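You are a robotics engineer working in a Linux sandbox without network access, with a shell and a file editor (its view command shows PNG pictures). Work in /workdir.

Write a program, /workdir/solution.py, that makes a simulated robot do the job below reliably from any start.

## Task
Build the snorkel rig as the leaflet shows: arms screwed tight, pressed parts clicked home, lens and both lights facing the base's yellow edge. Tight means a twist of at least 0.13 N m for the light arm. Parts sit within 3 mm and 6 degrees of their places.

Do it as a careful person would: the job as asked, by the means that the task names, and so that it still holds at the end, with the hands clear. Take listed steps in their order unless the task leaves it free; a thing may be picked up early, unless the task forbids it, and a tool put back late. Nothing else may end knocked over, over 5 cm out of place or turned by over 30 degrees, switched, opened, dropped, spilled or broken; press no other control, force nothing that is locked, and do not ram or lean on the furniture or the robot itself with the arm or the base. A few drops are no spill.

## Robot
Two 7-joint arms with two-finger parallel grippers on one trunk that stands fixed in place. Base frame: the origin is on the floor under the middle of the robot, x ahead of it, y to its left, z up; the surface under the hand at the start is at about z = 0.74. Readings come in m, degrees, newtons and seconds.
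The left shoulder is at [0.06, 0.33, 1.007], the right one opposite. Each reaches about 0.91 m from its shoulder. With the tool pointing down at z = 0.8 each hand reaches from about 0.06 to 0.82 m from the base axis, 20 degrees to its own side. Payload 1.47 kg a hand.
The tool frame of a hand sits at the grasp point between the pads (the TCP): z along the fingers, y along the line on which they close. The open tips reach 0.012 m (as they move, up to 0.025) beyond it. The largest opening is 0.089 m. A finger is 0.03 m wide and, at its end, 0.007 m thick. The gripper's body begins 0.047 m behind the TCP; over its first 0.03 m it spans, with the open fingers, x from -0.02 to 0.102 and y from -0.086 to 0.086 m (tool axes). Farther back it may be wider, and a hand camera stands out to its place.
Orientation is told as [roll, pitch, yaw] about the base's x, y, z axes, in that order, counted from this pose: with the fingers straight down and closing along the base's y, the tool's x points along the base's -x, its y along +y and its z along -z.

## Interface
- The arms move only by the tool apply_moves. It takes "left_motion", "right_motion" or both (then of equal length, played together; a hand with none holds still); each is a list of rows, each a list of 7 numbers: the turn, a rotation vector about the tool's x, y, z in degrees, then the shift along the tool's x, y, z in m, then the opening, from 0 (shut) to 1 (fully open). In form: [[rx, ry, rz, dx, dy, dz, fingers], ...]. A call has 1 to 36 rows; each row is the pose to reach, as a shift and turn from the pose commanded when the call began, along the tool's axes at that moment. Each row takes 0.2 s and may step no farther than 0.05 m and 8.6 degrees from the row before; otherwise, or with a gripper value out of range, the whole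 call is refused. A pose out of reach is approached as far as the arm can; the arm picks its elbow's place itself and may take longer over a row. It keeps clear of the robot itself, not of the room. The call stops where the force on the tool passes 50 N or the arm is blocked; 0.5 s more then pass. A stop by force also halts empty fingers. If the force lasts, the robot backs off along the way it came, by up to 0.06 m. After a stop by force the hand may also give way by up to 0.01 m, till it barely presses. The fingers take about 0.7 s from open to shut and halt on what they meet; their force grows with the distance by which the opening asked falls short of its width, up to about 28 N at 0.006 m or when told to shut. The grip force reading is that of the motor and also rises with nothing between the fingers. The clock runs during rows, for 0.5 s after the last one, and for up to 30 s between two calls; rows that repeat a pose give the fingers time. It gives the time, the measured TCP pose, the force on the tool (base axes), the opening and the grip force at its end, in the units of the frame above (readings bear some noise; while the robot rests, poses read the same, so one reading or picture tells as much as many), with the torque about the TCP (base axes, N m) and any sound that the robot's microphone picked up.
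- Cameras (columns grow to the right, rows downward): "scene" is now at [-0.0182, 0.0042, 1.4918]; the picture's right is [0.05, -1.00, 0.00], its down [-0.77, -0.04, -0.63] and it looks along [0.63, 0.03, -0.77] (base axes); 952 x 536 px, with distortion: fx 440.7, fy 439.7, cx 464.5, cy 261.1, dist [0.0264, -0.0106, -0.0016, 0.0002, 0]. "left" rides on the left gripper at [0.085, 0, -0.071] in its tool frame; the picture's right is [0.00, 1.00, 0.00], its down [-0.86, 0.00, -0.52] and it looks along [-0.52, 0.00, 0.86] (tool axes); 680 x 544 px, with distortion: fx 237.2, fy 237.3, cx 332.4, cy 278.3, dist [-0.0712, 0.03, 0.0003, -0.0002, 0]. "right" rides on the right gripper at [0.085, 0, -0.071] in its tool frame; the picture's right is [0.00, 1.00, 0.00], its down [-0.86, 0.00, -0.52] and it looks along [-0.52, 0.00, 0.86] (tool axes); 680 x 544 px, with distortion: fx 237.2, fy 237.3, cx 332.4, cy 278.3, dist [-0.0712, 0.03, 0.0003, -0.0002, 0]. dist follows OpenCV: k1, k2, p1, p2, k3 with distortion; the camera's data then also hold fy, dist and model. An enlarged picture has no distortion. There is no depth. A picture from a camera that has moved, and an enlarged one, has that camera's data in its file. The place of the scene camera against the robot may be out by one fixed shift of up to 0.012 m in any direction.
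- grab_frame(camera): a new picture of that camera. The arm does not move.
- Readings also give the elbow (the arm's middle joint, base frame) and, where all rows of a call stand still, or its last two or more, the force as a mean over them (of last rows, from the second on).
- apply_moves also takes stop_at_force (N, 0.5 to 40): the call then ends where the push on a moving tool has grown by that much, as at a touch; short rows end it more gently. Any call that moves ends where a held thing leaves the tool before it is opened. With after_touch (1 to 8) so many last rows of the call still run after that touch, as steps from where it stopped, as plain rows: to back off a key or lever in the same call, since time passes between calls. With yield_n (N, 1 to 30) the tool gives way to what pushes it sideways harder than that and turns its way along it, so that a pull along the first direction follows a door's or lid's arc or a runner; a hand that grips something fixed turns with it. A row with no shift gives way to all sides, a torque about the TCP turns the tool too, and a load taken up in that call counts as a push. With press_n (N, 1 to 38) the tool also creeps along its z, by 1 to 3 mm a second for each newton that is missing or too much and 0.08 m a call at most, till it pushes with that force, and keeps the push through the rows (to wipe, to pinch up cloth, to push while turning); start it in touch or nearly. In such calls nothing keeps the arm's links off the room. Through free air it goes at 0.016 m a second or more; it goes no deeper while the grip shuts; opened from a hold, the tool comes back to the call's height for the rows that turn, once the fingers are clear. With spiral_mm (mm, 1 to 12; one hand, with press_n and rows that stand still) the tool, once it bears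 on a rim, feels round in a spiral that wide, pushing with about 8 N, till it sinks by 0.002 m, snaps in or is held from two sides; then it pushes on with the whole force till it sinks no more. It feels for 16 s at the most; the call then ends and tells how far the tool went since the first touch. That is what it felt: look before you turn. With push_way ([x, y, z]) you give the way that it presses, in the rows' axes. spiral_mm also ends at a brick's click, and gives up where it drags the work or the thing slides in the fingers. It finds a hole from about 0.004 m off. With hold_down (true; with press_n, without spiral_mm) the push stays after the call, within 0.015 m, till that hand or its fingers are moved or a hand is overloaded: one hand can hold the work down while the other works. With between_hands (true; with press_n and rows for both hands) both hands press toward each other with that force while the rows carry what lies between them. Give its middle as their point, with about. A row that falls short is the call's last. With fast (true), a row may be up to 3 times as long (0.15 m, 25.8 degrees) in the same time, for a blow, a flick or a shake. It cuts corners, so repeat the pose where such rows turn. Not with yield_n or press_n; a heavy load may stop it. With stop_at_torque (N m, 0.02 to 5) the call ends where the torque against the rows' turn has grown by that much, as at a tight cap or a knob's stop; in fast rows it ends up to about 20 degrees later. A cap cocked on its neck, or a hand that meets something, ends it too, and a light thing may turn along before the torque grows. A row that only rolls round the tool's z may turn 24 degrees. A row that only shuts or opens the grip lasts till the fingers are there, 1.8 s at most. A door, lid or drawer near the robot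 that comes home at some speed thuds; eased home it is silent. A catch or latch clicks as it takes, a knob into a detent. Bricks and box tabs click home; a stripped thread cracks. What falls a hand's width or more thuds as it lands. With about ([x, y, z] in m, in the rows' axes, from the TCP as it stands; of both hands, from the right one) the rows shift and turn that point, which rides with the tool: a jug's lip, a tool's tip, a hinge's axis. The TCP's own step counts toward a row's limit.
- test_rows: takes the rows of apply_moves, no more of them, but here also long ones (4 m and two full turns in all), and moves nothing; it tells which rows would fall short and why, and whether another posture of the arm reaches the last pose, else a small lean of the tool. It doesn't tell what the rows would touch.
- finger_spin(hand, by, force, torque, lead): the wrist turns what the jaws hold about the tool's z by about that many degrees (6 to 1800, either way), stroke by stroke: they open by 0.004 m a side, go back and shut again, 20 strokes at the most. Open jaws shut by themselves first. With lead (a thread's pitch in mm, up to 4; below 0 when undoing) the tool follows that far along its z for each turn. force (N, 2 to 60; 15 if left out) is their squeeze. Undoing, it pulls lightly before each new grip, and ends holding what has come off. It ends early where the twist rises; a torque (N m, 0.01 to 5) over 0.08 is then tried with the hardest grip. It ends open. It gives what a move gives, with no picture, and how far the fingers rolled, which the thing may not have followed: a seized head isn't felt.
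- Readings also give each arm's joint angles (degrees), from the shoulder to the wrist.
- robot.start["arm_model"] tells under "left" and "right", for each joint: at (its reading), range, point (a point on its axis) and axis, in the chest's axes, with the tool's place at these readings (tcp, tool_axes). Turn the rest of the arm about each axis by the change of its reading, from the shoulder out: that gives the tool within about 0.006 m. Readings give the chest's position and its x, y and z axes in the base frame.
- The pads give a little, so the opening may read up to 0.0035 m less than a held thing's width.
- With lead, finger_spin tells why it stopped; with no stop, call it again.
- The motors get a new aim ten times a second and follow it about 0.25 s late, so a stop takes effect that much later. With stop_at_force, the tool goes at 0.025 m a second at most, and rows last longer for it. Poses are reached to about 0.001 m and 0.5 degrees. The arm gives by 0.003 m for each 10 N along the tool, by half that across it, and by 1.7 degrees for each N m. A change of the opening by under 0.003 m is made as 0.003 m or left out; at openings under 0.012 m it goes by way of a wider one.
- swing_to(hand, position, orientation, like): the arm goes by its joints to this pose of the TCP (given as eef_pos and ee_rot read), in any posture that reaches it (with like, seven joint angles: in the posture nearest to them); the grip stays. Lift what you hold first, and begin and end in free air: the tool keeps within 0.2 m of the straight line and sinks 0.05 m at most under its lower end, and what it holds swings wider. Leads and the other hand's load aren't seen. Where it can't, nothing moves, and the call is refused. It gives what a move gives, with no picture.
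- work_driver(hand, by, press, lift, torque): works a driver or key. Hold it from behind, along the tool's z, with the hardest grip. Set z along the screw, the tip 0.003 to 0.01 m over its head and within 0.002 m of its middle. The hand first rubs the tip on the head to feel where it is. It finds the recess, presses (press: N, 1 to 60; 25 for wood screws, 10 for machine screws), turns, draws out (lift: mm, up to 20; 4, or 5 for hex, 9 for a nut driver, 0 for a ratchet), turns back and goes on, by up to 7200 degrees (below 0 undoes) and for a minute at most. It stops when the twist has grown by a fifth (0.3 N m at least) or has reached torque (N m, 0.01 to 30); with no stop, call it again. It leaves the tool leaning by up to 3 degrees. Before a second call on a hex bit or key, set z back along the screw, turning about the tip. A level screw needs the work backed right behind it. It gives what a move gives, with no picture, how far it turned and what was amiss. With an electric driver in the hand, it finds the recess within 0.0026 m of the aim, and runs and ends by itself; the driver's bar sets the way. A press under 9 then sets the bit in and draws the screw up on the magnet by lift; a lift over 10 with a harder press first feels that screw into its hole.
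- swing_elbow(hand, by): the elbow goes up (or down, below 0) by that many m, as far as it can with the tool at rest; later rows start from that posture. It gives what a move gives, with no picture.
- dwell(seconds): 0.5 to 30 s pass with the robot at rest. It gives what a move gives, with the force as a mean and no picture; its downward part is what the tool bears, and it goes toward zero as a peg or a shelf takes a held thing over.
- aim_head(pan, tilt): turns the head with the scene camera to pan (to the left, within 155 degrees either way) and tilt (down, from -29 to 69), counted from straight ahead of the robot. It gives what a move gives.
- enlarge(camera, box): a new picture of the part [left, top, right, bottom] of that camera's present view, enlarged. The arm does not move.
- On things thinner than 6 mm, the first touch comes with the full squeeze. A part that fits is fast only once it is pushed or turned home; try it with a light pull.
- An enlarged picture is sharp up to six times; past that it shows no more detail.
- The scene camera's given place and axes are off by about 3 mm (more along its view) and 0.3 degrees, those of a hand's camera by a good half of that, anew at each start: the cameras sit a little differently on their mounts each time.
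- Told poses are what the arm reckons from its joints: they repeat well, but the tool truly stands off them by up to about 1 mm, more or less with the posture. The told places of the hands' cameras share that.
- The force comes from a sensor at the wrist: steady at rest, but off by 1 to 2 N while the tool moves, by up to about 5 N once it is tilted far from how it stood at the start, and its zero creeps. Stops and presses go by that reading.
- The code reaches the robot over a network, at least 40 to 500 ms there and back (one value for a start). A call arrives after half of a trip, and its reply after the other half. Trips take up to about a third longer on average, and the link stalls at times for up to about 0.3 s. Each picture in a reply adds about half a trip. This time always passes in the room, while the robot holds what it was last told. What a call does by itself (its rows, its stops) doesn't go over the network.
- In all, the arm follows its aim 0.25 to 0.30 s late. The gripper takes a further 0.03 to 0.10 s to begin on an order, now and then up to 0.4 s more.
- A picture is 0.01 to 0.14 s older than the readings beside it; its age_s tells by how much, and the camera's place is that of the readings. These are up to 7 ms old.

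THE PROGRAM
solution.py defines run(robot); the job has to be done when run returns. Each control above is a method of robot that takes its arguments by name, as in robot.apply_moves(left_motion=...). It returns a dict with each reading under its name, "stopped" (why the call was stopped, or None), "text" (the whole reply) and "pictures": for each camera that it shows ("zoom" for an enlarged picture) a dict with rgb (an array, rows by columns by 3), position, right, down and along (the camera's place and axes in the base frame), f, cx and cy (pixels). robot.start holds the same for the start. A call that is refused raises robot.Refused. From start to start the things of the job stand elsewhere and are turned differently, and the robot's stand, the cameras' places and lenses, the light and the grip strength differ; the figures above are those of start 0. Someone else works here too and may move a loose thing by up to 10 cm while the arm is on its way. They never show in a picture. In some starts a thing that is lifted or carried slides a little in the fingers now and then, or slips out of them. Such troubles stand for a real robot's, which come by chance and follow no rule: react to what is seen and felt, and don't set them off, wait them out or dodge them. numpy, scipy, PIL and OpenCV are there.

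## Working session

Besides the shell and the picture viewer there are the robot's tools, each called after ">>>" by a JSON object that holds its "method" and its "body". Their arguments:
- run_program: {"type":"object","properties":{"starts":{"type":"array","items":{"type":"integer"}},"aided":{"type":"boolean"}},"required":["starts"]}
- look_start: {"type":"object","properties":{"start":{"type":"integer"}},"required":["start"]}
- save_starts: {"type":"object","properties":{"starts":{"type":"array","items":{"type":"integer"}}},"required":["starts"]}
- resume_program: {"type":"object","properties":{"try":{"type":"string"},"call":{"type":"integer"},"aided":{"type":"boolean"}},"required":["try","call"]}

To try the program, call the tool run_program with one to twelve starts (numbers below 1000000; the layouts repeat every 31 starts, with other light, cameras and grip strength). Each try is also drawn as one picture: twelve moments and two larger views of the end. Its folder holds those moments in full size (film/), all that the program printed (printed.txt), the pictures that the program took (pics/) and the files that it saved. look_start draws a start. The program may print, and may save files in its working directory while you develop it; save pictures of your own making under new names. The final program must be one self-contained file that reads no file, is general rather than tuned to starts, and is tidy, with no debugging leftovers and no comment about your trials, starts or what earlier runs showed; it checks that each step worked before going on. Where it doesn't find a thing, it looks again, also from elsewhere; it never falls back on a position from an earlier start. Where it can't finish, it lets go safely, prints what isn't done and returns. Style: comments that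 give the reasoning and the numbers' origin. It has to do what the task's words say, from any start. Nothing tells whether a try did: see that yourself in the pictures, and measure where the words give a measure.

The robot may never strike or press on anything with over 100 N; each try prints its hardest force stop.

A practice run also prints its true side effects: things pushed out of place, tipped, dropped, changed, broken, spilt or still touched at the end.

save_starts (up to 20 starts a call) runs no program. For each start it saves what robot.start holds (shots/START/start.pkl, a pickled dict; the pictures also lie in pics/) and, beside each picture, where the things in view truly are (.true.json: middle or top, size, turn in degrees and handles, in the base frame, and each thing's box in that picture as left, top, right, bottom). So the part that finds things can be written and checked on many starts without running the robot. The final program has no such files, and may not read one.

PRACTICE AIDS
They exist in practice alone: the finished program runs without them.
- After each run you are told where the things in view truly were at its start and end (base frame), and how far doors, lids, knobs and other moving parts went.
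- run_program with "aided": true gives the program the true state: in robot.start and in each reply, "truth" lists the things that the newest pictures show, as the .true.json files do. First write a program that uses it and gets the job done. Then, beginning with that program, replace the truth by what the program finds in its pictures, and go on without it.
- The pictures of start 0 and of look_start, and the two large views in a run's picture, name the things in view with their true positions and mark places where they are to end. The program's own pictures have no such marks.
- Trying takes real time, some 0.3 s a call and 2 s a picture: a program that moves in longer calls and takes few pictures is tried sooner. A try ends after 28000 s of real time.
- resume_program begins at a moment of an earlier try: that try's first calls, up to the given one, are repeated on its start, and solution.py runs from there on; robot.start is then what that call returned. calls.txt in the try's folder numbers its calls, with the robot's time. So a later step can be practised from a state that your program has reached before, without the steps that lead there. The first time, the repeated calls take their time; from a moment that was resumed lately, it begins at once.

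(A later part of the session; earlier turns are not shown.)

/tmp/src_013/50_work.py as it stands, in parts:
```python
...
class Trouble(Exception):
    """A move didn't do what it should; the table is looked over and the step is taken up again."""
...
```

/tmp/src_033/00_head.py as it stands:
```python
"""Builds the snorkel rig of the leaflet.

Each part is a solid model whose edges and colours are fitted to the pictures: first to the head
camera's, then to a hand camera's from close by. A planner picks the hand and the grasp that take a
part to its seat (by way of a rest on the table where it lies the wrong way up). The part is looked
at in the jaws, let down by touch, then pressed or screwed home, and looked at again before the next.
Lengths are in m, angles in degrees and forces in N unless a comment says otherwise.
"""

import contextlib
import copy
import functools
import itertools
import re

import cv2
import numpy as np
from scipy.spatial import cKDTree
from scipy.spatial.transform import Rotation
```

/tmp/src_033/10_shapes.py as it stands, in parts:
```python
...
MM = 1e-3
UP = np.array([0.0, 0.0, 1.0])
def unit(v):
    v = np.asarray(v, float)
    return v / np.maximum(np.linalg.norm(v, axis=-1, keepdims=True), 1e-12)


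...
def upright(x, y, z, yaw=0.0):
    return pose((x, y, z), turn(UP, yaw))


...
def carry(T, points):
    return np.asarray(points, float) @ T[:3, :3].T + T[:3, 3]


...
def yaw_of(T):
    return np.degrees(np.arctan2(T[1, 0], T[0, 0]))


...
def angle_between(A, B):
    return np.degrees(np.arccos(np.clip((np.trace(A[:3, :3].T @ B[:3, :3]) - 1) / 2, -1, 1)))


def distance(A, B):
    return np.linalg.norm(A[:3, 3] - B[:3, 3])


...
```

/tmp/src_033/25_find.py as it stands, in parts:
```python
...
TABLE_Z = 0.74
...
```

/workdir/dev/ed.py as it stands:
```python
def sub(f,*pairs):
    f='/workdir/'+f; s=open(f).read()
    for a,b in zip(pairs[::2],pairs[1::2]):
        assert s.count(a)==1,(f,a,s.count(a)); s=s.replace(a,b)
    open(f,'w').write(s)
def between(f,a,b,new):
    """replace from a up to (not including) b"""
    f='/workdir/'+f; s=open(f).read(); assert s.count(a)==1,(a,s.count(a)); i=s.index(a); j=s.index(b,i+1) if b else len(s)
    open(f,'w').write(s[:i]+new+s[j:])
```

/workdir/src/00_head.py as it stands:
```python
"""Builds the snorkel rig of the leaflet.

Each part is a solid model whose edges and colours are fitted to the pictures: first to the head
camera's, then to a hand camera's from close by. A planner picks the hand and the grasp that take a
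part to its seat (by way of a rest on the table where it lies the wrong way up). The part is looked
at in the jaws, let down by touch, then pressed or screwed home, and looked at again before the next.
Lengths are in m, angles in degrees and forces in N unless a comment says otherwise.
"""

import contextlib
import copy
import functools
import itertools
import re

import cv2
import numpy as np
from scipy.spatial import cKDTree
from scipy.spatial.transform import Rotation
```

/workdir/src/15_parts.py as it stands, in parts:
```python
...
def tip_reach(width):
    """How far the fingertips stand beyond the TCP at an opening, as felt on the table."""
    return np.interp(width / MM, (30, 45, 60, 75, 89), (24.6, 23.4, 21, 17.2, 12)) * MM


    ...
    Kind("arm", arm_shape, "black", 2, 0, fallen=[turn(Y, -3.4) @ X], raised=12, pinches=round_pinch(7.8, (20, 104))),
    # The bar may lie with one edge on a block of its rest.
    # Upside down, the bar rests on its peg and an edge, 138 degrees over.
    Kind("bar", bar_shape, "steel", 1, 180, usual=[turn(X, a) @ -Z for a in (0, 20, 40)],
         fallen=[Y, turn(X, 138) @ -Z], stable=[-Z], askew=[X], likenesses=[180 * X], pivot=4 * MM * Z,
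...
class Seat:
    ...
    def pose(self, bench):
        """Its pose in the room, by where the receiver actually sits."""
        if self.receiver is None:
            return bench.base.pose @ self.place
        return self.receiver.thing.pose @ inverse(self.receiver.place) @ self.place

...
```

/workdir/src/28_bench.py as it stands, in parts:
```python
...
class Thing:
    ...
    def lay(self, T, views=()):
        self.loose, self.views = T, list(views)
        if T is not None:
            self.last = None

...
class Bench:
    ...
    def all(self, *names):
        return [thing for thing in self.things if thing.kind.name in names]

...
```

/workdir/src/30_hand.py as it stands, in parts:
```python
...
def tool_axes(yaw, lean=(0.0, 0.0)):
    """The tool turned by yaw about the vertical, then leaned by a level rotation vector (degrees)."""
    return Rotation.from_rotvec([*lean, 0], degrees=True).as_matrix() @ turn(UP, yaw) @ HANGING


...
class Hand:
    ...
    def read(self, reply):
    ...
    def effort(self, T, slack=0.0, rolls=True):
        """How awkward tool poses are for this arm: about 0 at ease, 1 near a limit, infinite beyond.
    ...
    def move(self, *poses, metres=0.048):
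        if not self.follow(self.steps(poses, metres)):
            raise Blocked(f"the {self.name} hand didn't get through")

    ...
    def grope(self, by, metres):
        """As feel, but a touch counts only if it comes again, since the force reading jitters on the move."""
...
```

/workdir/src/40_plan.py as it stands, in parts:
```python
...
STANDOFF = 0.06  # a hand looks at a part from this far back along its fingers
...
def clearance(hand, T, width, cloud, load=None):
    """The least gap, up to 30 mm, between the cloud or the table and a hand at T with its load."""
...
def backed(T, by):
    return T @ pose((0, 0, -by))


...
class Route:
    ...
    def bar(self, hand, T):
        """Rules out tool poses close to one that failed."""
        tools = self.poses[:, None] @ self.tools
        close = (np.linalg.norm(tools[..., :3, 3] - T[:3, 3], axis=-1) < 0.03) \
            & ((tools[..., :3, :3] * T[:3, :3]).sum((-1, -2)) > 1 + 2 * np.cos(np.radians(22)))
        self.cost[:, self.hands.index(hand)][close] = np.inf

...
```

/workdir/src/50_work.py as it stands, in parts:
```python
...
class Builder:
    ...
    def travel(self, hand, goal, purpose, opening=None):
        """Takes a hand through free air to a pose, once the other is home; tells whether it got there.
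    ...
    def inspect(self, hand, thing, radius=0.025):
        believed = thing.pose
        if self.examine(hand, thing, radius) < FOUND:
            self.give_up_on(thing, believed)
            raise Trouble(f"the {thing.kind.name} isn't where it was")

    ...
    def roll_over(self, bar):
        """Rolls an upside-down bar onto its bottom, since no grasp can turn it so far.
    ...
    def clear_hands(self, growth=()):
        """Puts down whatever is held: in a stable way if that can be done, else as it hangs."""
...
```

```bash
cd /workdir && sed -n 264,428p src/50_work.py; cat dev/mkr
```

```text
        for thing in bench.placed(base):
            pixel = view.place(told).project(thing.middle)
            thing.lay(shifted(thing.pose, view.place(true).on_level(pixel, thing.middle[2])[0] - thing.middle))

    # ---- Taking and leaving

    def in_the_way(self, thing):
        """The loose parts that keep a hand from a thing, worst first. They are to be put outside that arm's lane."""
        bench = self.bench
        others = [other for other in bench.loose(*KINDS.values()) if other is not thing and other.kind.grasps]
        route = Route(bench, self.hands, thing, None, barred=self.barred, cloud=bench.cloud(thing, *others))
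        if not route.found:
            return []
        bench.lane = np.linspace(thing.middle, route.hand.shoulder, 30)
        grasp = route.start @ route.grasp
        room = {other: min(room_to_take(route.hand, grasp, route.width, carry(other.pose, other.kind.cloud)))
                for other in others}
        return sorted((other for other in others if room[other] < 1.2 * MM), key=room.get)

    def choose(self, parts, seat):
        """The first of these parts that has a route to the seat, with that route.

        Failing that it is what lies in a part's way, or the part with any route to a free spot. A skew of
        20 degrees lets the hand lean more toward a far part, and so gains some 30 mm of reach.
        """
        def options():
            yield from ((thing, seat, 0) for thing in parts)
            studied = [thing for thing in parts if len(thing.views) > 1]  # any other may just be misjudged
            yield from ((other, None, 0) for thing in studied for other in self.in_the_way(thing))
            yield from itertools.product(studied, [None], (0, 20, -20))

        for thing, goal, skew in options():
            route = Route(self.bench, self.hands, thing, goal, barred=self.barred, skew=skew)
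            if route.found:
                self.subject = thing
                return thing, route
        self.subject = min(parts, key=lambda thing: len(thing.views), default=None)
        self.barred = []
        raise Trouble("no hand gets at the next part")

    def take(self, thing, route):
        """Shuts the route's hand on a loose thing; tells whether it did, or has first to plan anew."""
        hand, kind = route.hand, thing.kind
        # How an askew thing lies takes two views to tell, and its grasp's own view may be a poor one.
        if not thing.views and self.bench.rested(thing, thing.pose) is None:
            points = carry(thing.pose, kind.rough.hull)
            if looker := self.hover(points, hands=[hand]) or self.hover(points):
                self.inspect(looker, thing)
                return False
        thing.lay(route.start, thing.views)
        planned = route.start @ route.grasp
        opening = route.width + route.spread + JAW_ROOM
        if not self.travel(hand, backed(planned, STANDOFF), planned, opening):
            return False
        self.inspect(hand, thing)
        grasp = thing.pose @ route.grasp
        if distance(grasp, planned) > 0.008 or angle_between(grasp, planned) > 6:
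            return False
        hand.move(backed(grasp, 0.04))
        hand.unloaded = hand.force
        try:
            if hand.grope(0.0375 * grasp[:3, 2], 0.004):
                self.barred.append((hand, grasp))
                raise Trouble(f"the hand met something over the {kind.name}")
            # From so close a neighbour may hide the thing; then the look from farther back stands.
            earlier, score = (thing.pose, thing.views), self.examine(hand, thing, 0.008)
            anew = thing.pose @ route.grasp
            moved = distance(anew, grasp) > 0.005 or angle_between(anew, grasp) > 8
            if moved and score >= SURE:
                raise Trouble(f"the {kind.name} has moved")
            if moved or score < FOUND:
                thing.lay(*earlier)
            grasp = thing.pose @ route.grasp
            hand.play([*hand.steps([grasp]), grasp])
            if hand.load()[2] > 3:
                hand.bear(0)
            hand.set_opening(0)
            if abs(hand.opening - route.width - route.spread / 2) > min(0.005, route.width / 2) + route.spread / 2:
                hand.set_opening(opening)
                thing.views = []
                raise Trouble(f"the jaws missed the {kind.name}")
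        except Trouble:
            hand.move(backed(hand.aim, STANDOFF), metres=0.02)
            raise
        hand.held, hand.hold = thing, inverse(hand.aim) @ thing.pose @ route.twist
        hand.width, hand.firmness, hand.sunk = route.width, route.firm, 0.0
        thing.lay(None)
        return True

    def lift(self, hand, least):
        """Draws the held part straight up, by least or till it is clear of all else.

        No part weighs 2 N, so with 4 N something hangs on it: then it goes back and is let go.
        """
        thing, start, cloud = hand.held, hand.aim, self.bench.cloud()
        for height in np.arange(least, least + 0.125, 0.01):
            if thing.kind.rough.gap(carry(inverse(shifted(start, height * UP) @ hand.hold), cloud)).min() > 3 * MM:
                break
        for _ in range(5):
            touched = hand.feel((start[2, 3] + height - hand.aim[2, 3]) * UP, 0.005, 4.5)
            if not touched and hand.load()[2] > -4:
                return
            if hand.load()[2] < -4:
                break
        hand.grope((start[2, 3] - hand.aim[2, 3]) * UP, 0.002)
        thing.lay(hand.aim @ hand.hold)
        self.barred.append((hand, start))
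        self.let_go(hand)
        raise Trouble(f"the {thing.kind.name} is caught")

    def let_go(self, hand, room=RELEASE):
        hand.held = None
        hand.set_opening(hand.width + room)
        hand.move(backed(hand.aim, 0.05), metres=0.015)

    def put_down(self, hand, place):
        """Stands the held thing on the table, unless it has slid so much that this has to be planned anew."""
        thing, tool = hand.held, place @ inverse(hand.hold)
        if not self.travel(hand, shifted(tool, 0.025 * UP), tool) or self.has_slid(hand):
            return
        hand.move(shifted(place @ inverse(hand.hold), 0.02 * UP), metres=0.015)
        if not hand.grope(-0.016 * UP, 0.004):
            hand.grope(-0.006 * UP, 0.001)
        thing.lay(place)
        self.let_go(hand, JAW_ROOM)
        self.inspect(hand, thing)

    def roll_over(self, bar):
        """Rolls an upside-down bar onto its bottom, since no grasp can turn it so far.

        The fingers come down astride its peg, 4 mm from the raised edge, and roll it over the low one. Till it
        stands on its side they rise as steeply as that edge has to, since a level push only slides it along.
        """
        opening, cloud, before = 0.04, self.bench.cloud(bar), bar.pose
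        edge = min(carry(before, np.array([(0, -14, 8), (0, 14, 8)]) * MM), key=lambda point: point[2])
        back = unit(before[:3, 2] * (1, 1, 0))
        # From the low edge to the middle of the 30 mm wide fingers, and from the table to their tips.
        path = [(*(edge + away * MM * back)[:2], TABLE_Z + height * MM + tip_reach(opening))
                for away, height in ((40, 3), (34, 3), (16, 22), (-5, 24))]
        ways = [[pose(place, tool_axes(yaw_of(before) + yaw)) for place in path] for yaw in (90, 270)]
        for hand, way in sorted(itertools.product(self.hands, ways), key=lambda pair: pair[0].effort(pair[1][0])):
            room = min(clearance(hand, T, opening, cloud) for T in way)
            if room > 1.2 * MM and self.travel(hand, backed(way[0], STANDOFF), way[0], opening):
                self.inspect(hand, bar)
                if distance(bar.pose, before) < 3 * MM and angle_between(bar.pose, before) < 6:
                    if not hand.grope(-STANDOFF * UP, 0.004):
                        hand.move(*way[1:], metres=0.003)
                        bar.lay(upright(*(edge - 22 * MM * back)[:2], TABLE_Z, yaw_of(before)))
                    hand.move(backed(hand.aim, STANDOFF), metres=0.02)
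                    self.inspect(hand, bar)
                return
        raise Trouble("the bar lies upside down where no hand gets at it")

    def clear_hands(self, growth=()):
        """Puts down whatever is held: in a stable way if that can be done, else as it hangs."""
        bench = self.bench
        for hand, attempt in itertools.product(self.hands, range(8)):
            if thing := hand.held:
                route = Route(bench, self.hands, thing, None, hand, self.barred, np.vstack([bench.cloud(), *growth]))
                if route.found:
                    self.put_down(hand, route.end)
                elif spots := bench.free_spots():
                    place = spots[attempt % len(spots)]
                    self.put_down(hand, thing.kind.lying((hand.aim @ hand.hold)[:3, :3], *place))
        if any(hand.held for hand in self.hands):
#!/bin/bash
# mkr CASE DONE STOP [extras after the tracer]
cd /workdir; python3 - "$@" <<'PY'
import sys,pickle
c=pickle.load(open(sys.argv[1],'rb')); L=lambda x:None if x is None else x.tolist()
open('/tmp/x_par.py','w').write(f"DONE,STOP={sys.argv[2]},{sys.argv[3]}; MOST_CALLS,MOST_SECONDS=250,420\nRIM={c['rim'].tolist()}\nTHINGS={[(L(l),L(s)) for n,l,s in c['things']]}\n")
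PY
shift 3; python3 dev/mkexp.py 99 /tmp/x_par.py dev/trace.py dev/x_resume.py "$@" && python3 dev/names.py
```

```bash
cd /workdir && python3 - <<'E'
exec(open('/workdir/dev/ed.py').read())
between('src/50_work.py', "    def roll_over(self, bar):", "    def clear_hands(self", '''    def roll_over(self, bar):
        """Rolls an upside-down bar onto its bottom, since no grasp can turn it so far.

        The fingers come down astride its peg, 4 mm from the raised edge, and roll it over the low one. A level
        push only slides it along, so they lean back like a ramp, and rise till it stands on its side.
        """
        opening, cloud, before = 0.04, self.bench.cloud(bar), bar.pose
        edge = min(carry(before, np.array([(0, -14, 8), (0, 14, 8)]) * MM), key=lambda point: point[2])
        edge[2], back = TABLE_Z, unit(before[:3, 2] * (1, 1, 0))

        def sweep(lean, yaw):
            """Tool poses that take the leading corner of the 30 mm wide fingers so many mm from the low edge."""
            axes = tool_axes(yaw_of(before) + yaw, lean * np.cross(UP, back)[:2])
            tcp = edge + 0.015 * np.sign(axes[:, 0] @ back) * axes[:, 0] - tip_reach(opening) * axes[:, 2]
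            low = 3 + 30 * np.sin(np.radians(lean))
            return [pose(tcp + (away * back + height * UP) * MM, axes)
                    for away, height in ((23, low), (17, low), (10, 22), (-20, 24))]

        for lean, yaw, hand in itertools.product((20, 10), (90, 270), self.hands):
            way = sweep(lean, yaw)
            roomy = all(np.isfinite(hand.effort(T)) and clearance(hand, T, opening, cloud) > 1.2 * MM for T in way)
            if roomy and self.travel(hand, backed(way[0], STANDOFF), way[0], opening):
                self.inspect(hand, bar)
                if distance(bar.pose, before) < 3 * MM and angle_between(bar.pose, before) < 6:
                    if not hand.grope(STANDOFF * way[0][:3, 2], 0.004):
                        hand.move(*way[1:], metres=0.003)
                        bar.lay(upright(*(edge - 22 * MM * back), yaw_of(before)))
                    hand.move(backed(hand.aim, STANDOFF), metres=0.02)
                    self.inspect(hand, bar)
                return
        raise Trouble("the bar lies upside down where no hand gets at it")

''')
sub('src/15_parts.py', """    # The bar may lie with one edge on a block of its rest.
    # Upside down, the bar rests on its peg and an edge, 138 degrees over.
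""", """    # The bar may lie with one edge on a block of its rest. Upside down it lies on its peg, 138 degrees over.
""")
E
grep -n "def tool_axes" -A12 src/00_head.py; grep -n "def between" -A8 dev/ed.py; sed -n 388,425p src/50_work.py; dev/mkr runs/033_start183/cases/056_survey.pkl 7 8
```

```text
6:def between(f,a,b,new):
7-    """replace from a up to (not including) b"""
8-    f='/workdir/'+f; s=open(f).read(); assert s.count(a)==1,(a,s.count(a)); i=s.index(a); j=s.index(b,i+1) if b else len(s)
9-    open(f,'w').write(s[:i]+new+s[j:])
        self.let_go(hand, JAW_ROOM)
        self.inspect(hand, thing)

    def roll_over(self, bar):
        """Rolls an upside-down bar onto its bottom, since no grasp can turn it so far.

        The fingers come down astride its peg, 4 mm from the raised edge, and roll it over the low one. A level
        push only slides it along, so they lean back like a ramp, and rise till it stands on its side.
        """
        opening, cloud, before = 0.04, self.bench.cloud(bar), bar.pose
        edge = min(carry(before, np.array([(0, -14, 8), (0, 14, 8)]) * MM), key=lambda point: point[2])
        edge[2], back = TABLE_Z, unit(before[:3, 2] * (1, 1, 0))

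        def sweep(lean, yaw):
            """Tool poses that take the leading corner of the 30 mm wide fingers so many mm from the low edge."""
            axes = tool_axes(yaw_of(before) + yaw, lean * np.cross(UP, back)[:2])
            tcp = edge + 0.015 * np.sign(axes[:, 0] @ back) * axes[:, 0] - tip_reach(opening) * axes[:, 2]
            low = 3 + 30 * np.sin(np.radians(lean))
            return [pose(tcp + (away * back + height * UP) * MM, axes)
                    for away, height in ((23, low), (17, low), (10, 22), (-20, 24))]

        for lean, yaw, hand in itertools.product((20, 10), (90, 270), self.hands):
            way = sweep(lean, yaw)
            roomy = all(np.isfinite(hand.effort(T)) and clearance(hand, T, opening, cloud) > 1.2 * MM for T in way)
            if roomy and self.travel(hand, backed(way[0], STANDOFF), way[0], opening):
                self.inspect(hand, bar)
                if distance(bar.pose, before) < 3 * MM and angle_between(bar.pose, before) < 6:
                    if not hand.grope(STANDOFF * way[0][:3, 2], 0.004):
                        hand.move(*way[1:], metres=0.003)
                        bar.lay(upright(*(edge - 22 * MM * back), yaw_of(before)))
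                    hand.move(backed(hand.aim, STANDOFF), metres=0.02)
                    self.inspect(hand, bar)
                return
        raise Trouble("the bar lies upside down where no hand gets at it")

    def clear_hands(self, growth=()):
        """Puts down whatever is held: in a stable way if that can be done, else as it hangs."""
        bench = self.bench
```

```bash
cd /workdir && grep -n "def tool_axes" -A10 src/*.py
```

```text
src/30_hand.py:25:def tool_axes(yaw, lean=(0.0, 0.0)):
src/30_hand.py-26-    """The tool turned by yaw about the vertical, then leaned by a level rotation vector (degrees)."""
src/30_hand.py-27-    return Rotation.from_rotvec([*lean, 0], degrees=True).as_matrix() @ turn(UP, yaw) @ HANGING
src/30_hand.py-28-
src/30_hand.py-29-
src/30_hand.py-30-def yaw_and_lean(T):
src/30_hand.py-31-    axis = np.cross(-UP, T[:3, 2])
src/30_hand.py-32-    lean = unit(axis) * np.degrees(np.arctan2(np.linalg.norm(axis), -T[2, 2]))
src/30_hand.py-33-    return yaw_of(Rotation.from_rotvec(-lean, degrees=True).as_matrix() @ T[:3, :3] @ HANGING), lean[:2]
src/30_hand.py-34-
src/30_hand.py-35-
```

>>> {"method": "resume_program", "body": {"try": "033_start183", "call": 241}}

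```text
start 183: the program ran to its end; ended at 621 s after 75 calls; force stops 0; side effects: none; picture: runs/039_start183/film.png
truly, at the start (base frame, m): rig base middle [0.391, 0.034, 0.797], turned -167.0 degrees; white dive camera middle [0.642, -0.219, 0.766], turned -30.0 degrees; anti-fog cartridge middle [0.509, -0.5, 0.766], turned -78.0 degrees; dive filter middle [0.604, -0.424, 0.78], turned -91.0 degrees; bridge bar middle [0.426, -0.197, 0.748], turned -116.0 degrees; blue grip middle [0.557, -0.093, 0.782], turned 5.0 degrees; orange float middle [0.753, 0.316, 0.761], turned 77.0 degrees; orange float middle [0.391, 0.18, 0.761], turned 39.0 degrees; blue grip middle [0.692, 0.393, 0.782], turned -143.0 degrees; orange float middle [0.548, -0.185, 0.761], turned 54.0 degrees; orange float middle [0.744, -0.565, 0.761], turned 149.0 degrees; dive housing middle [0.695, -0.329, 0.761], turned -102.0 degrees; housing lid middle [0.31, -0.37, 0.753], turned 8.0 degrees; bubble level middle [0.5, -0.403, 0.748], turned 28.0 degrees; light arm middle [0.648, 0.295, 0.809], turned -94.0 degrees; dive light middle [0.564, 0.297, 0.767], turned -4.0 degrees
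truly, at the end (base frame, m): rig base middle [0.392, 0.032, 0.797], turned -168.0 degrees; white dive camera middle [0.4, 0.032, 0.781], turned -168.0 degrees; anti-fog cartridge middle [0.36, 0.024, 0.781], turned 12.0 degrees; dive filter middle [0.394, 0.058, 0.788], turned 12.0 degrees; bridge bar middle [0.392, 0.03, 0.844], turned -168.0 degrees; blue grip middle [0.49, 0.051, 0.793], turned 17.0 degrees; orange float middle [0.753, 0.316, 0.761], turned 77.0 degrees; orange float middle [0.375, 0.227, 0.761], turned 30.0 degrees; blue grip middle [0.294, 0.01, 0.793], turned 169.0 degrees; orange float middle [0.548, -0.185, 0.761], turned 54.0 degrees; orange float middle [0.744, -0.565, 0.761], turned 149.0 degrees; dive housing middle [0.391, 0.037, 0.772], turned -168.0 degrees; housing lid middle [0.392, 0.031, 0.8], turned 12.0 degrees; bubble level middle [0.5, -0.403, 0.748], turned 28.0 degrees; light arm middle [0.648, 0.295, 0.809], turned -94.0 degrees; dive light middle [0.564, 0.297, 0.767], turned -4.0 degrees
The snorkel rig is built.
```

```bash
cd /workdir && W=170 dev/lg 039_start183 | head -90
```

```text
432c3 mount left d[-0.8 0 -0.6]r[0 0 0.1] 0.74
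437c5 swing l [-125 66 135 117 -44 113 52] [-142 52 136 119 -34 101 40] 1s 
438c8 mount right d[0 -2.1 -0.5]r[0 0 -0.1] 0.7
443c10 swing r [-109 78 140 115 -52 127 64] [-142 51 136 119 -34 101 40] 2s 
444c13 head 0.706572527528175
444c13 ===== bar [0 0 95.5] cpu16
444c14 ROUTE bar 6.0s r18(3.4)d3w10 r20(3.6)d3w10 l0(2.2)d6w28 l0(1.5)d6w28
467c17 go r [314 100 855]y-121l[0 0] 23s 
467c18 inspect bar r [335.1 130.3 751.7]y20.0l37.8 d[-1.2 -1.3 1.8]r[1 -1.4 0.7] 0.79 n1 #1
467c18 ROUTE bar 5.4s r18(3.4)d3w10 r20(3.6)d3w10 l0(2.2)d6w28 l0(1.5)d6w28
488c21 go r [317 168 835]y-70l[-16 -8] 21s 
488c22 inspect bar r [338.3 130.6 750.3]y19.3l42.3 d[3.3 0.8 -1.8]r[-5.2 1 -0.9] 0.84 n2 #2
496c25 inspect bar r d[-0.1 -0.1 -0.2]r[0.3 0.1 0 ] 0.84 n3 #3
510c29 TROUBLE the jaws missed the bar
510c29 ===== bar [0 0 95.5] cpu52
515c31 STUDY bar
519c33 go l [304 157 855]y145l[0 0] 4s 
519c34 inspect bar l [337.9 134.8 756 ]y19.5l138.3 d[3.5 -6.4 -6.8]r[-169.5 -59.5 0.2] 0.97 n1 #4
526c36 go l [254 149 851]y25l[0 0] 7s 
526c37 inspect bar l [337.5 134.9 755.2]y19.4l138.3 d[-0.4 0.1 -0.8]r[0 0 -0.1] 0.91 n2 #5
539c41 go r [353 90 828]y-71l[9 3] 12s 
539c42 inspect bar r [337.6 134.9 755.1]y19.4l138.4 d[0.1 0 -0.1]r[0.1 0 0 ] 0.64 n3 #6
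559c46 inspect bar r [328.1 160.9 740.1]y19.6l0.1 d[-0.4 0.4 0.1]r[0 0.1 0.2] 0.78 n1 #7
559c46 route bar 0.4s r0(2.3)d6w28 r0(1.5)d6w28
568c49 go r [328 161 827]y-160l[0 0] 9s 
568c50 inspect bar r [328.6 161.1 739.9]y-160.4l0.2 d[0.5 0.1 -0.1]r[0 0.2 -0.1] 0.72 n2 #8
579c53 LOW inspect bar r d[0.2 0 0.4]r[-0.1 0.3 -0.1] 0.61 n3 #9
598c58 go r [362 50 900]y-168l[0 0] 2s 
598c62 hold bar w28.1 d[0.1 0 -0.3]r[-0.4 0.1 0.2] [0.64 0.64] #10
598c62 rig d[0.7 -2.1 1.6]r[0.2 0.2 0 ] met0.60/7 #11
598c62 mouth base d[0.1 0.3 0 ]r[0 -0.1 0.1] met0.67 #12 #13
606c64 apply r d[-1 1.5 5 ] F[-0.5, 1.3, -0.1] Tz-0.09 w28.1 FORCE 
607c65 apply r d[-0.9 1.3 5.1] F[-0.3, 1.3, -0.5] Tz-0.12 w28.1 
609c66 apply r d[-0.9 1.5 0.1] F[-0.5, 1.6, 4.3] Tz-0.18 w28.1 
612c69 verify bar seated d[-0.7 0.3 0.3]r[0 -0.6 -0.5] [0.77 0.77 1 ] #14
621c72 swing r [-44 -29 5 122 2 87 0] [-142 52 136 119 -34 101 40] 4s 
621c72 END cpu94
```

```bash
cd /workdir && cat src/00_head.py src/10_shapes.py
```

```text
"""Builds the snorkel rig of the leaflet.

Each part is a solid model whose edges and colours are fitted to the pictures: first to the head
camera's, then to a hand camera's from close by. A planner picks the hand and the grasp that take a
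part to its seat (by way of a rest on the table where it lies the wrong way up). The part is looked
at in the jaws, let down by touch, then pressed or screwed home, and looked at again before the next.
Lengths are in m, angles in degrees and forces in N unless a comment says otherwise.
"""

import contextlib
import copy
import functools
import itertools
import re

import cv2
import numpy as np
from scipy.spatial import cKDTree
from scipy.spatial.transform import Rotation
# ----------------------------------------------------------------------------------------------
# Rigid poses and shapes
# ----------------------------------------------------------------------------------------------

MM = 1e-3
UP = np.array([0.0, 0.0, 1.0])


def unit(v):
    v = np.asarray(v, float)
    return v / np.maximum(np.linalg.norm(v, axis=-1, keepdims=True), 1e-12)


def turn(axis, degrees):
    return Rotation.from_rotvec(unit(axis) * degrees, degrees=True).as_matrix()


def pose(position=(0, 0, 0), rotation=None):
    T = np.eye(4)
    T[:3, 3] = position
    if rotation is not None:
        T[:3, :3] = rotation
    return T


def upright(x, y, z, yaw=0.0):
    return pose((x, y, z), turn(UP, yaw))


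def inverse(T):
    return pose(-T[:3, :3].T @ T[:3, 3], T[:3, :3].T)


def carry(T, points):
    return np.asarray(points, float) @ T[:3, :3].T + T[:3, 3]


def shifted(T, by):
    return pose(T[:3, 3] + by, T[:3, :3])


def nudged(T, delta, about):
    """T turned by delta[:3] (a rotation vector) about a point and shifted by delta[3:]."""
    R = Rotation.from_rotvec(delta[:3]).as_matrix()
    return pose(about + R @ (T[:3, 3] - about) + delta[3:], R @ T[:3, :3])


def offset_from(T, prior, about):
    """The delta with which nudged takes prior to T."""
    step = T @ inverse(prior)
    return np.r_[Rotation.from_matrix(step[:3, :3]).as_rotvec(), carry(step, about) - about]


def yaw_of(T):
    return np.degrees(np.arctan2(T[1, 0], T[0, 0]))


def lean_of(T):
    return np.degrees(np.arccos(np.clip(T[2, 2], -1, 1)))


def angle_between(A, B):
    return np.degrees(np.arccos(np.clip((np.trace(A[:3, :3].T @ B[:3, :3]) - 1) / 2, -1, 1)))


def distance(A, B):
    return np.linalg.norm(A[:3, 3] - B[:3, 3])


def wrapped(degrees, period=360.0):
    return (degrees + period / 2) % period - period / 2


def first(items):
    return items[0]


def second(items):
    return items[1]


def spaced(low, high, step):
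    """The middles of equal pieces of low..high that are about one step long."""
    n = max(1, int(round((high - low) / step)))
    return low + (np.arange(n) + 0.5) * (high - low) / n


class Shape:
    """A rigid thing made of boxes and turned pieces (sizes given in mm, kept in m).

    It holds what the rest needs of it: solids (what hides things and what a hand may hit), edge
    samples (to fit its pose in a picture) and coloured skin samples (to find and recognise it).
    """

    def __init__(self, build, step):
        self.step = step
        self.solids, self.rims, self.barrels, self.patches = [], [], [], []
        build(self)

        def stacked(rows, width, lengths):
            table = np.vstack(rows).astype(float) if rows else np.zeros((0, width))
            table[:, lengths] *= MM
            return table
        self.solids = stacked(self.solids, 7, [0, 1, 2, 3, 4, 5])
        self.rims = stacked(self.rims, 15, [0, 1, 2, 12])
        self.barrels = stacked(self.barrels, 9, [0, 1, 2, 6])
        self.patches = stacked(self.patches, 8, [0, 1, 2])
        self.colours = set(self.patches[:, 6])
        self.hull = np.vstack([self.rims[:, :3] + self.rims[:, 12:13] * self.rims[:, i:i + 3] for i in (6, 9)])
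        low, high = self.hull.min(0), self.hull.max(0)
        self.middle, self.top = (low + high) / 2, high[2]
        self.radius = np.linalg.norm(self.hull - self.middle, axis=1).max()

    def _rim(self, points, along, side1, side2, bevel, weight):
        n = len(points)
        self.rims.append(np.c_[points, np.broadcast_to(along, (n, 3)), np.broadcast_to(side1, (n, 3)),
                               np.broadcast_to(side2, (n, 3)), np.tile([bevel, weight, len(self.solids)], (n, 1))])

    def _patch(self, points, normals, colour):
        if colour:
            n = len(points)
            self.patches.append(np.c_[points, np.broadcast_to(normals, (n, 3)),
                                      np.tile([COLOUR_INDEX[colour], len(self.solids)], (n, 1))])

    def box(self, x, y, z, colour=None, bevel=0.0, weight=1.0):
        low, high = np.sort(np.array([x, y, z], float), axis=1).T
        middle, half, axes = (low + high) / 2, (high - low) / 2, np.eye(3)
        for i in range(3):
            j, k = (i + 1) % 3, (i + 2) % 3
            run = spaced(-half[i] + bevel, half[i] - bevel, self.step)[:, None] * axes[i]
            for sj, sk in itertools.product((-1, 1), repeat=2):
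                corner = middle + sj * (half[j] - bevel) * axes[j] + sk * (half[k] - bevel) * axes[k]
                self._rim(corner + run, axes[i], sj * axes[j], sk * axes[k], bevel, weight)
            a, b = np.meshgrid(spaced(-half[j], half[j], 2 * self.step), spaced(-half[k], half[k], 2 * self.step))
            for s in (-1, 1):
                self._patch(middle + s * half[i] * axes[i] + a.reshape(-1, 1) * axes[j] + b.reshape(-1, 1) * axes[k],
                            s * axes[i], colour)
        self.solids.append([*middle, *half, -1])
        return self

    def turned(self, profile, colour=None, at=(0, 0, 0), axis=2, weight=1.0):
        """profile: (radius, height) corners from the bottom's middle, up the outside, to the top's middle."""
        profile, at, axes = np.array(profile, float), np.array(at, float), np.eye(3)
        w, u, v = axes[axis], axes[(axis + 1) % 3], axes[(axis + 2) % 3]
        edge = np.diff(profile, axis=0)
        normal = unit(np.c_[edge[:, 1], -edge[:, 0]])

        def spokes(radius, step):
            angle = spaced(0, 2 * np.pi, min(step / max(radius, 1e-6), np.pi / 6))[:, None]
            return np.cos(angle) * u + np.sin(angle) * v

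        for i in range(1, len(profile) - 1):
            out = spokes(profile[i, 0], self.step)
            self._rim(at + profile[i, 0] * out + profile[i, 1] * w, np.cross(w, out),
                      normal[i - 1, 0] * out + normal[i - 1, 1] * w, normal[i, 0] * out + normal[i, 1] * w, 0.0, weight)
        for i, (start, way) in enumerate(zip(profile, edge)):
            if normal[i, 0] > 0.999:
                run = spaced(start[1], start[1] + way[1], self.step)[:, None]
                marks = np.tile([*w, start[0], weight, len(self.solids)], (len(run), 1))
                self.barrels.append(np.c_[at + run * w, marks])
            if normal[i, 0] > -0.5:
                for t in spaced(0, 1, 2 * self.step / np.linalg.norm(way)):
                    radius, height = start + t * way
                    out = spokes(radius, 2 * self.step)
                    self._patch(at + radius * out + height * w, normal[i, 0] * out + normal[i, 1] * w, colour)
        low, high, radius = profile[:, 1].min(), profile[:, 1].max(), profile[:, 0].max()
        self.solids.append([*(at + w * (low + high) / 2), *(radius * (u + v) + w * (high - low) / 2), axis])
        return self

    def rod(self, radius, z, colour=None, at=(0, 0, 0), axis=2, chamfer=0.0, weight=1.0):
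        top = [(radius, z[1] - chamfer), (radius - chamfer, z[1])] if chamfer else [(radius, z[1])]
        return self.turned([(0, z[0]), (radius, z[0]), *top, (0, z[1])], colour, at, axis, weight)

    def hides(self, points, eye, owners=None):
        """Which of the points lie behind one of the solids (their own left out) as seen from eye."""
        ray = eye - points
        hidden = np.zeros(len(points), bool)
        ray = np.where(np.abs(ray) < 1e-9, 1e-9, ray)
        for n, solid in enumerate(self.solids):
            start, half, axis = points - solid[:3], solid[3:6] - 0.15 * MM, int(solid[6])
            a, b = (-half - start) / ray, (half - start) / ray
            enter, leave = np.minimum(a, b).max(1), np.maximum(a, b).min(1)
            if axis >= 0:
                flat = [i for i in range(3) if i != axis]
                s, r = start[:, flat], ray[:, flat]
                rr, sr = (r * r).sum(1), (s * r).sum(1)
                square = sr * sr - rr * ((s * s).sum(1) - half[flat[0]] ** 2)
                root = np.sqrt(np.maximum(square, 0))
                enter, leave = np.maximum(enter, (-sr - root) / rr), np.minimum(leave, (-sr + root) / rr)
            hit = (leave > np.maximum(enter, 0)) & (enter < 1)
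            hidden |= hit if owners is None else hit & (owners != n)
        return hidden

    def gap(self, points):
        """Distance from each point to the nearest solid; below 0 inside."""
        best = np.full(len(points), np.inf)
        for solid in self.solids:
            d, axis = np.abs(points - solid[:3]), int(solid[6])
            if axis >= 0:
                i, j = (axis + 1) % 3, (axis + 2) % 3
                d = np.c_[np.hypot(d[:, i], d[:, j]) - solid[3 + i], d[:, axis] - solid[3 + axis]]
            else:
                d = d - solid[3:6]
            best = np.minimum(best, np.linalg.norm(np.maximum(d, 0), axis=1) + np.minimum(d.max(1), 0))
        return best

    def edges(self, eye):
        """Edge samples that face the eye: points, tangents, weights, outward ways (0 at creases), owners."""
        core, along, side1, side2 = (self.rims[:, i:i + 3] for i in (0, 3, 6, 9))
        bevel, weight, owner = self.rims[:, 12:].T
        sight = unit(eye - core)
        front1, front2 = (side1 * sight).sum(1) > 0.03, (side2 * sight).sum(1) > 0.03
        between = unit(side1 + side2)
        across = unit(np.cross(along, sight))
        across *= np.sign((across * between).sum(1))[:, None]
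        crease = front1 & front2
        points = core + bevel[:, None] * np.where(crease[:, None], between, across)
        # A crease is only a change of shade spread over the bevel, so it counts less than an outline.
        parts = [(points, along, weight * np.where(crease, 0.35, 1.0), across * ~crease[:, None], owner)]
        parts[0] = tuple(a[(front1 | front2) & (weight > 0)] for a in parts[0])
        barrels = self.barrels[self.barrels[:, 7] > 0]
        core, along, radius = barrels[:, :3], barrels[:, 3:6], barrels[:, 6:7]
        sight = eye - core
        sight -= along * (sight * along).sum(1, keepdims=True)
        sine = np.minimum(radius / np.maximum(np.linalg.norm(sight, axis=1, keepdims=True), 1e-9), 1)
        for s in (-1, 1):
            out = unit(sight) * sine + s * np.cross(along, unit(sight)) * np.sqrt(1 - sine ** 2)
            columns = core + radius * out, along, barrels[:, 7], out, barrels[:, 8]
            parts.append(tuple(a[sine[:, 0] < 0.9] for a in columns))
        return [np.concatenate(column) for column in zip(*parts)]

    def seen_edges(self, eye):
        *columns, owner = self.edges(eye)
        free = ~self.hides(columns[0], eye, owner)
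        return [column[free] for column in columns]

    def seen_skin(self, eye):
        """Skin samples in sight: points, colour numbers and how squarely each faces the eye."""
        facing = (self.patches[:, 3:6] * unit(eye - self.patches[:, :3])).sum(1)
        skin, facing = self.patches[facing > 0.15], facing[facing > 0.15]
        free = ~self.hides(skin[:, :3], eye, skin[:, 7])
        return skin[free, :3], skin[free, 6].astype(int), facing[free]


def hidden_by(things, points, eye):
    """Which points (base frame) lie behind any of these (shape, pose) pairs."""
    hidden = np.zeros(len(points), bool)
    ray = eye - points
    for shape, T in things:
        offset = carry(T, shape.middle) - points
        t = np.clip((offset * ray).sum(1) / (ray * ray).sum(1), 0, 1)
        near = (np.linalg.norm(offset - t[:, None] * ray, axis=1) < shape.radius) & ~hidden
        if near.any():
            back = inverse(T)
            hidden[near] = shape.hides(carry(back, points[near]), carry(back, eye))
    return hidden
```

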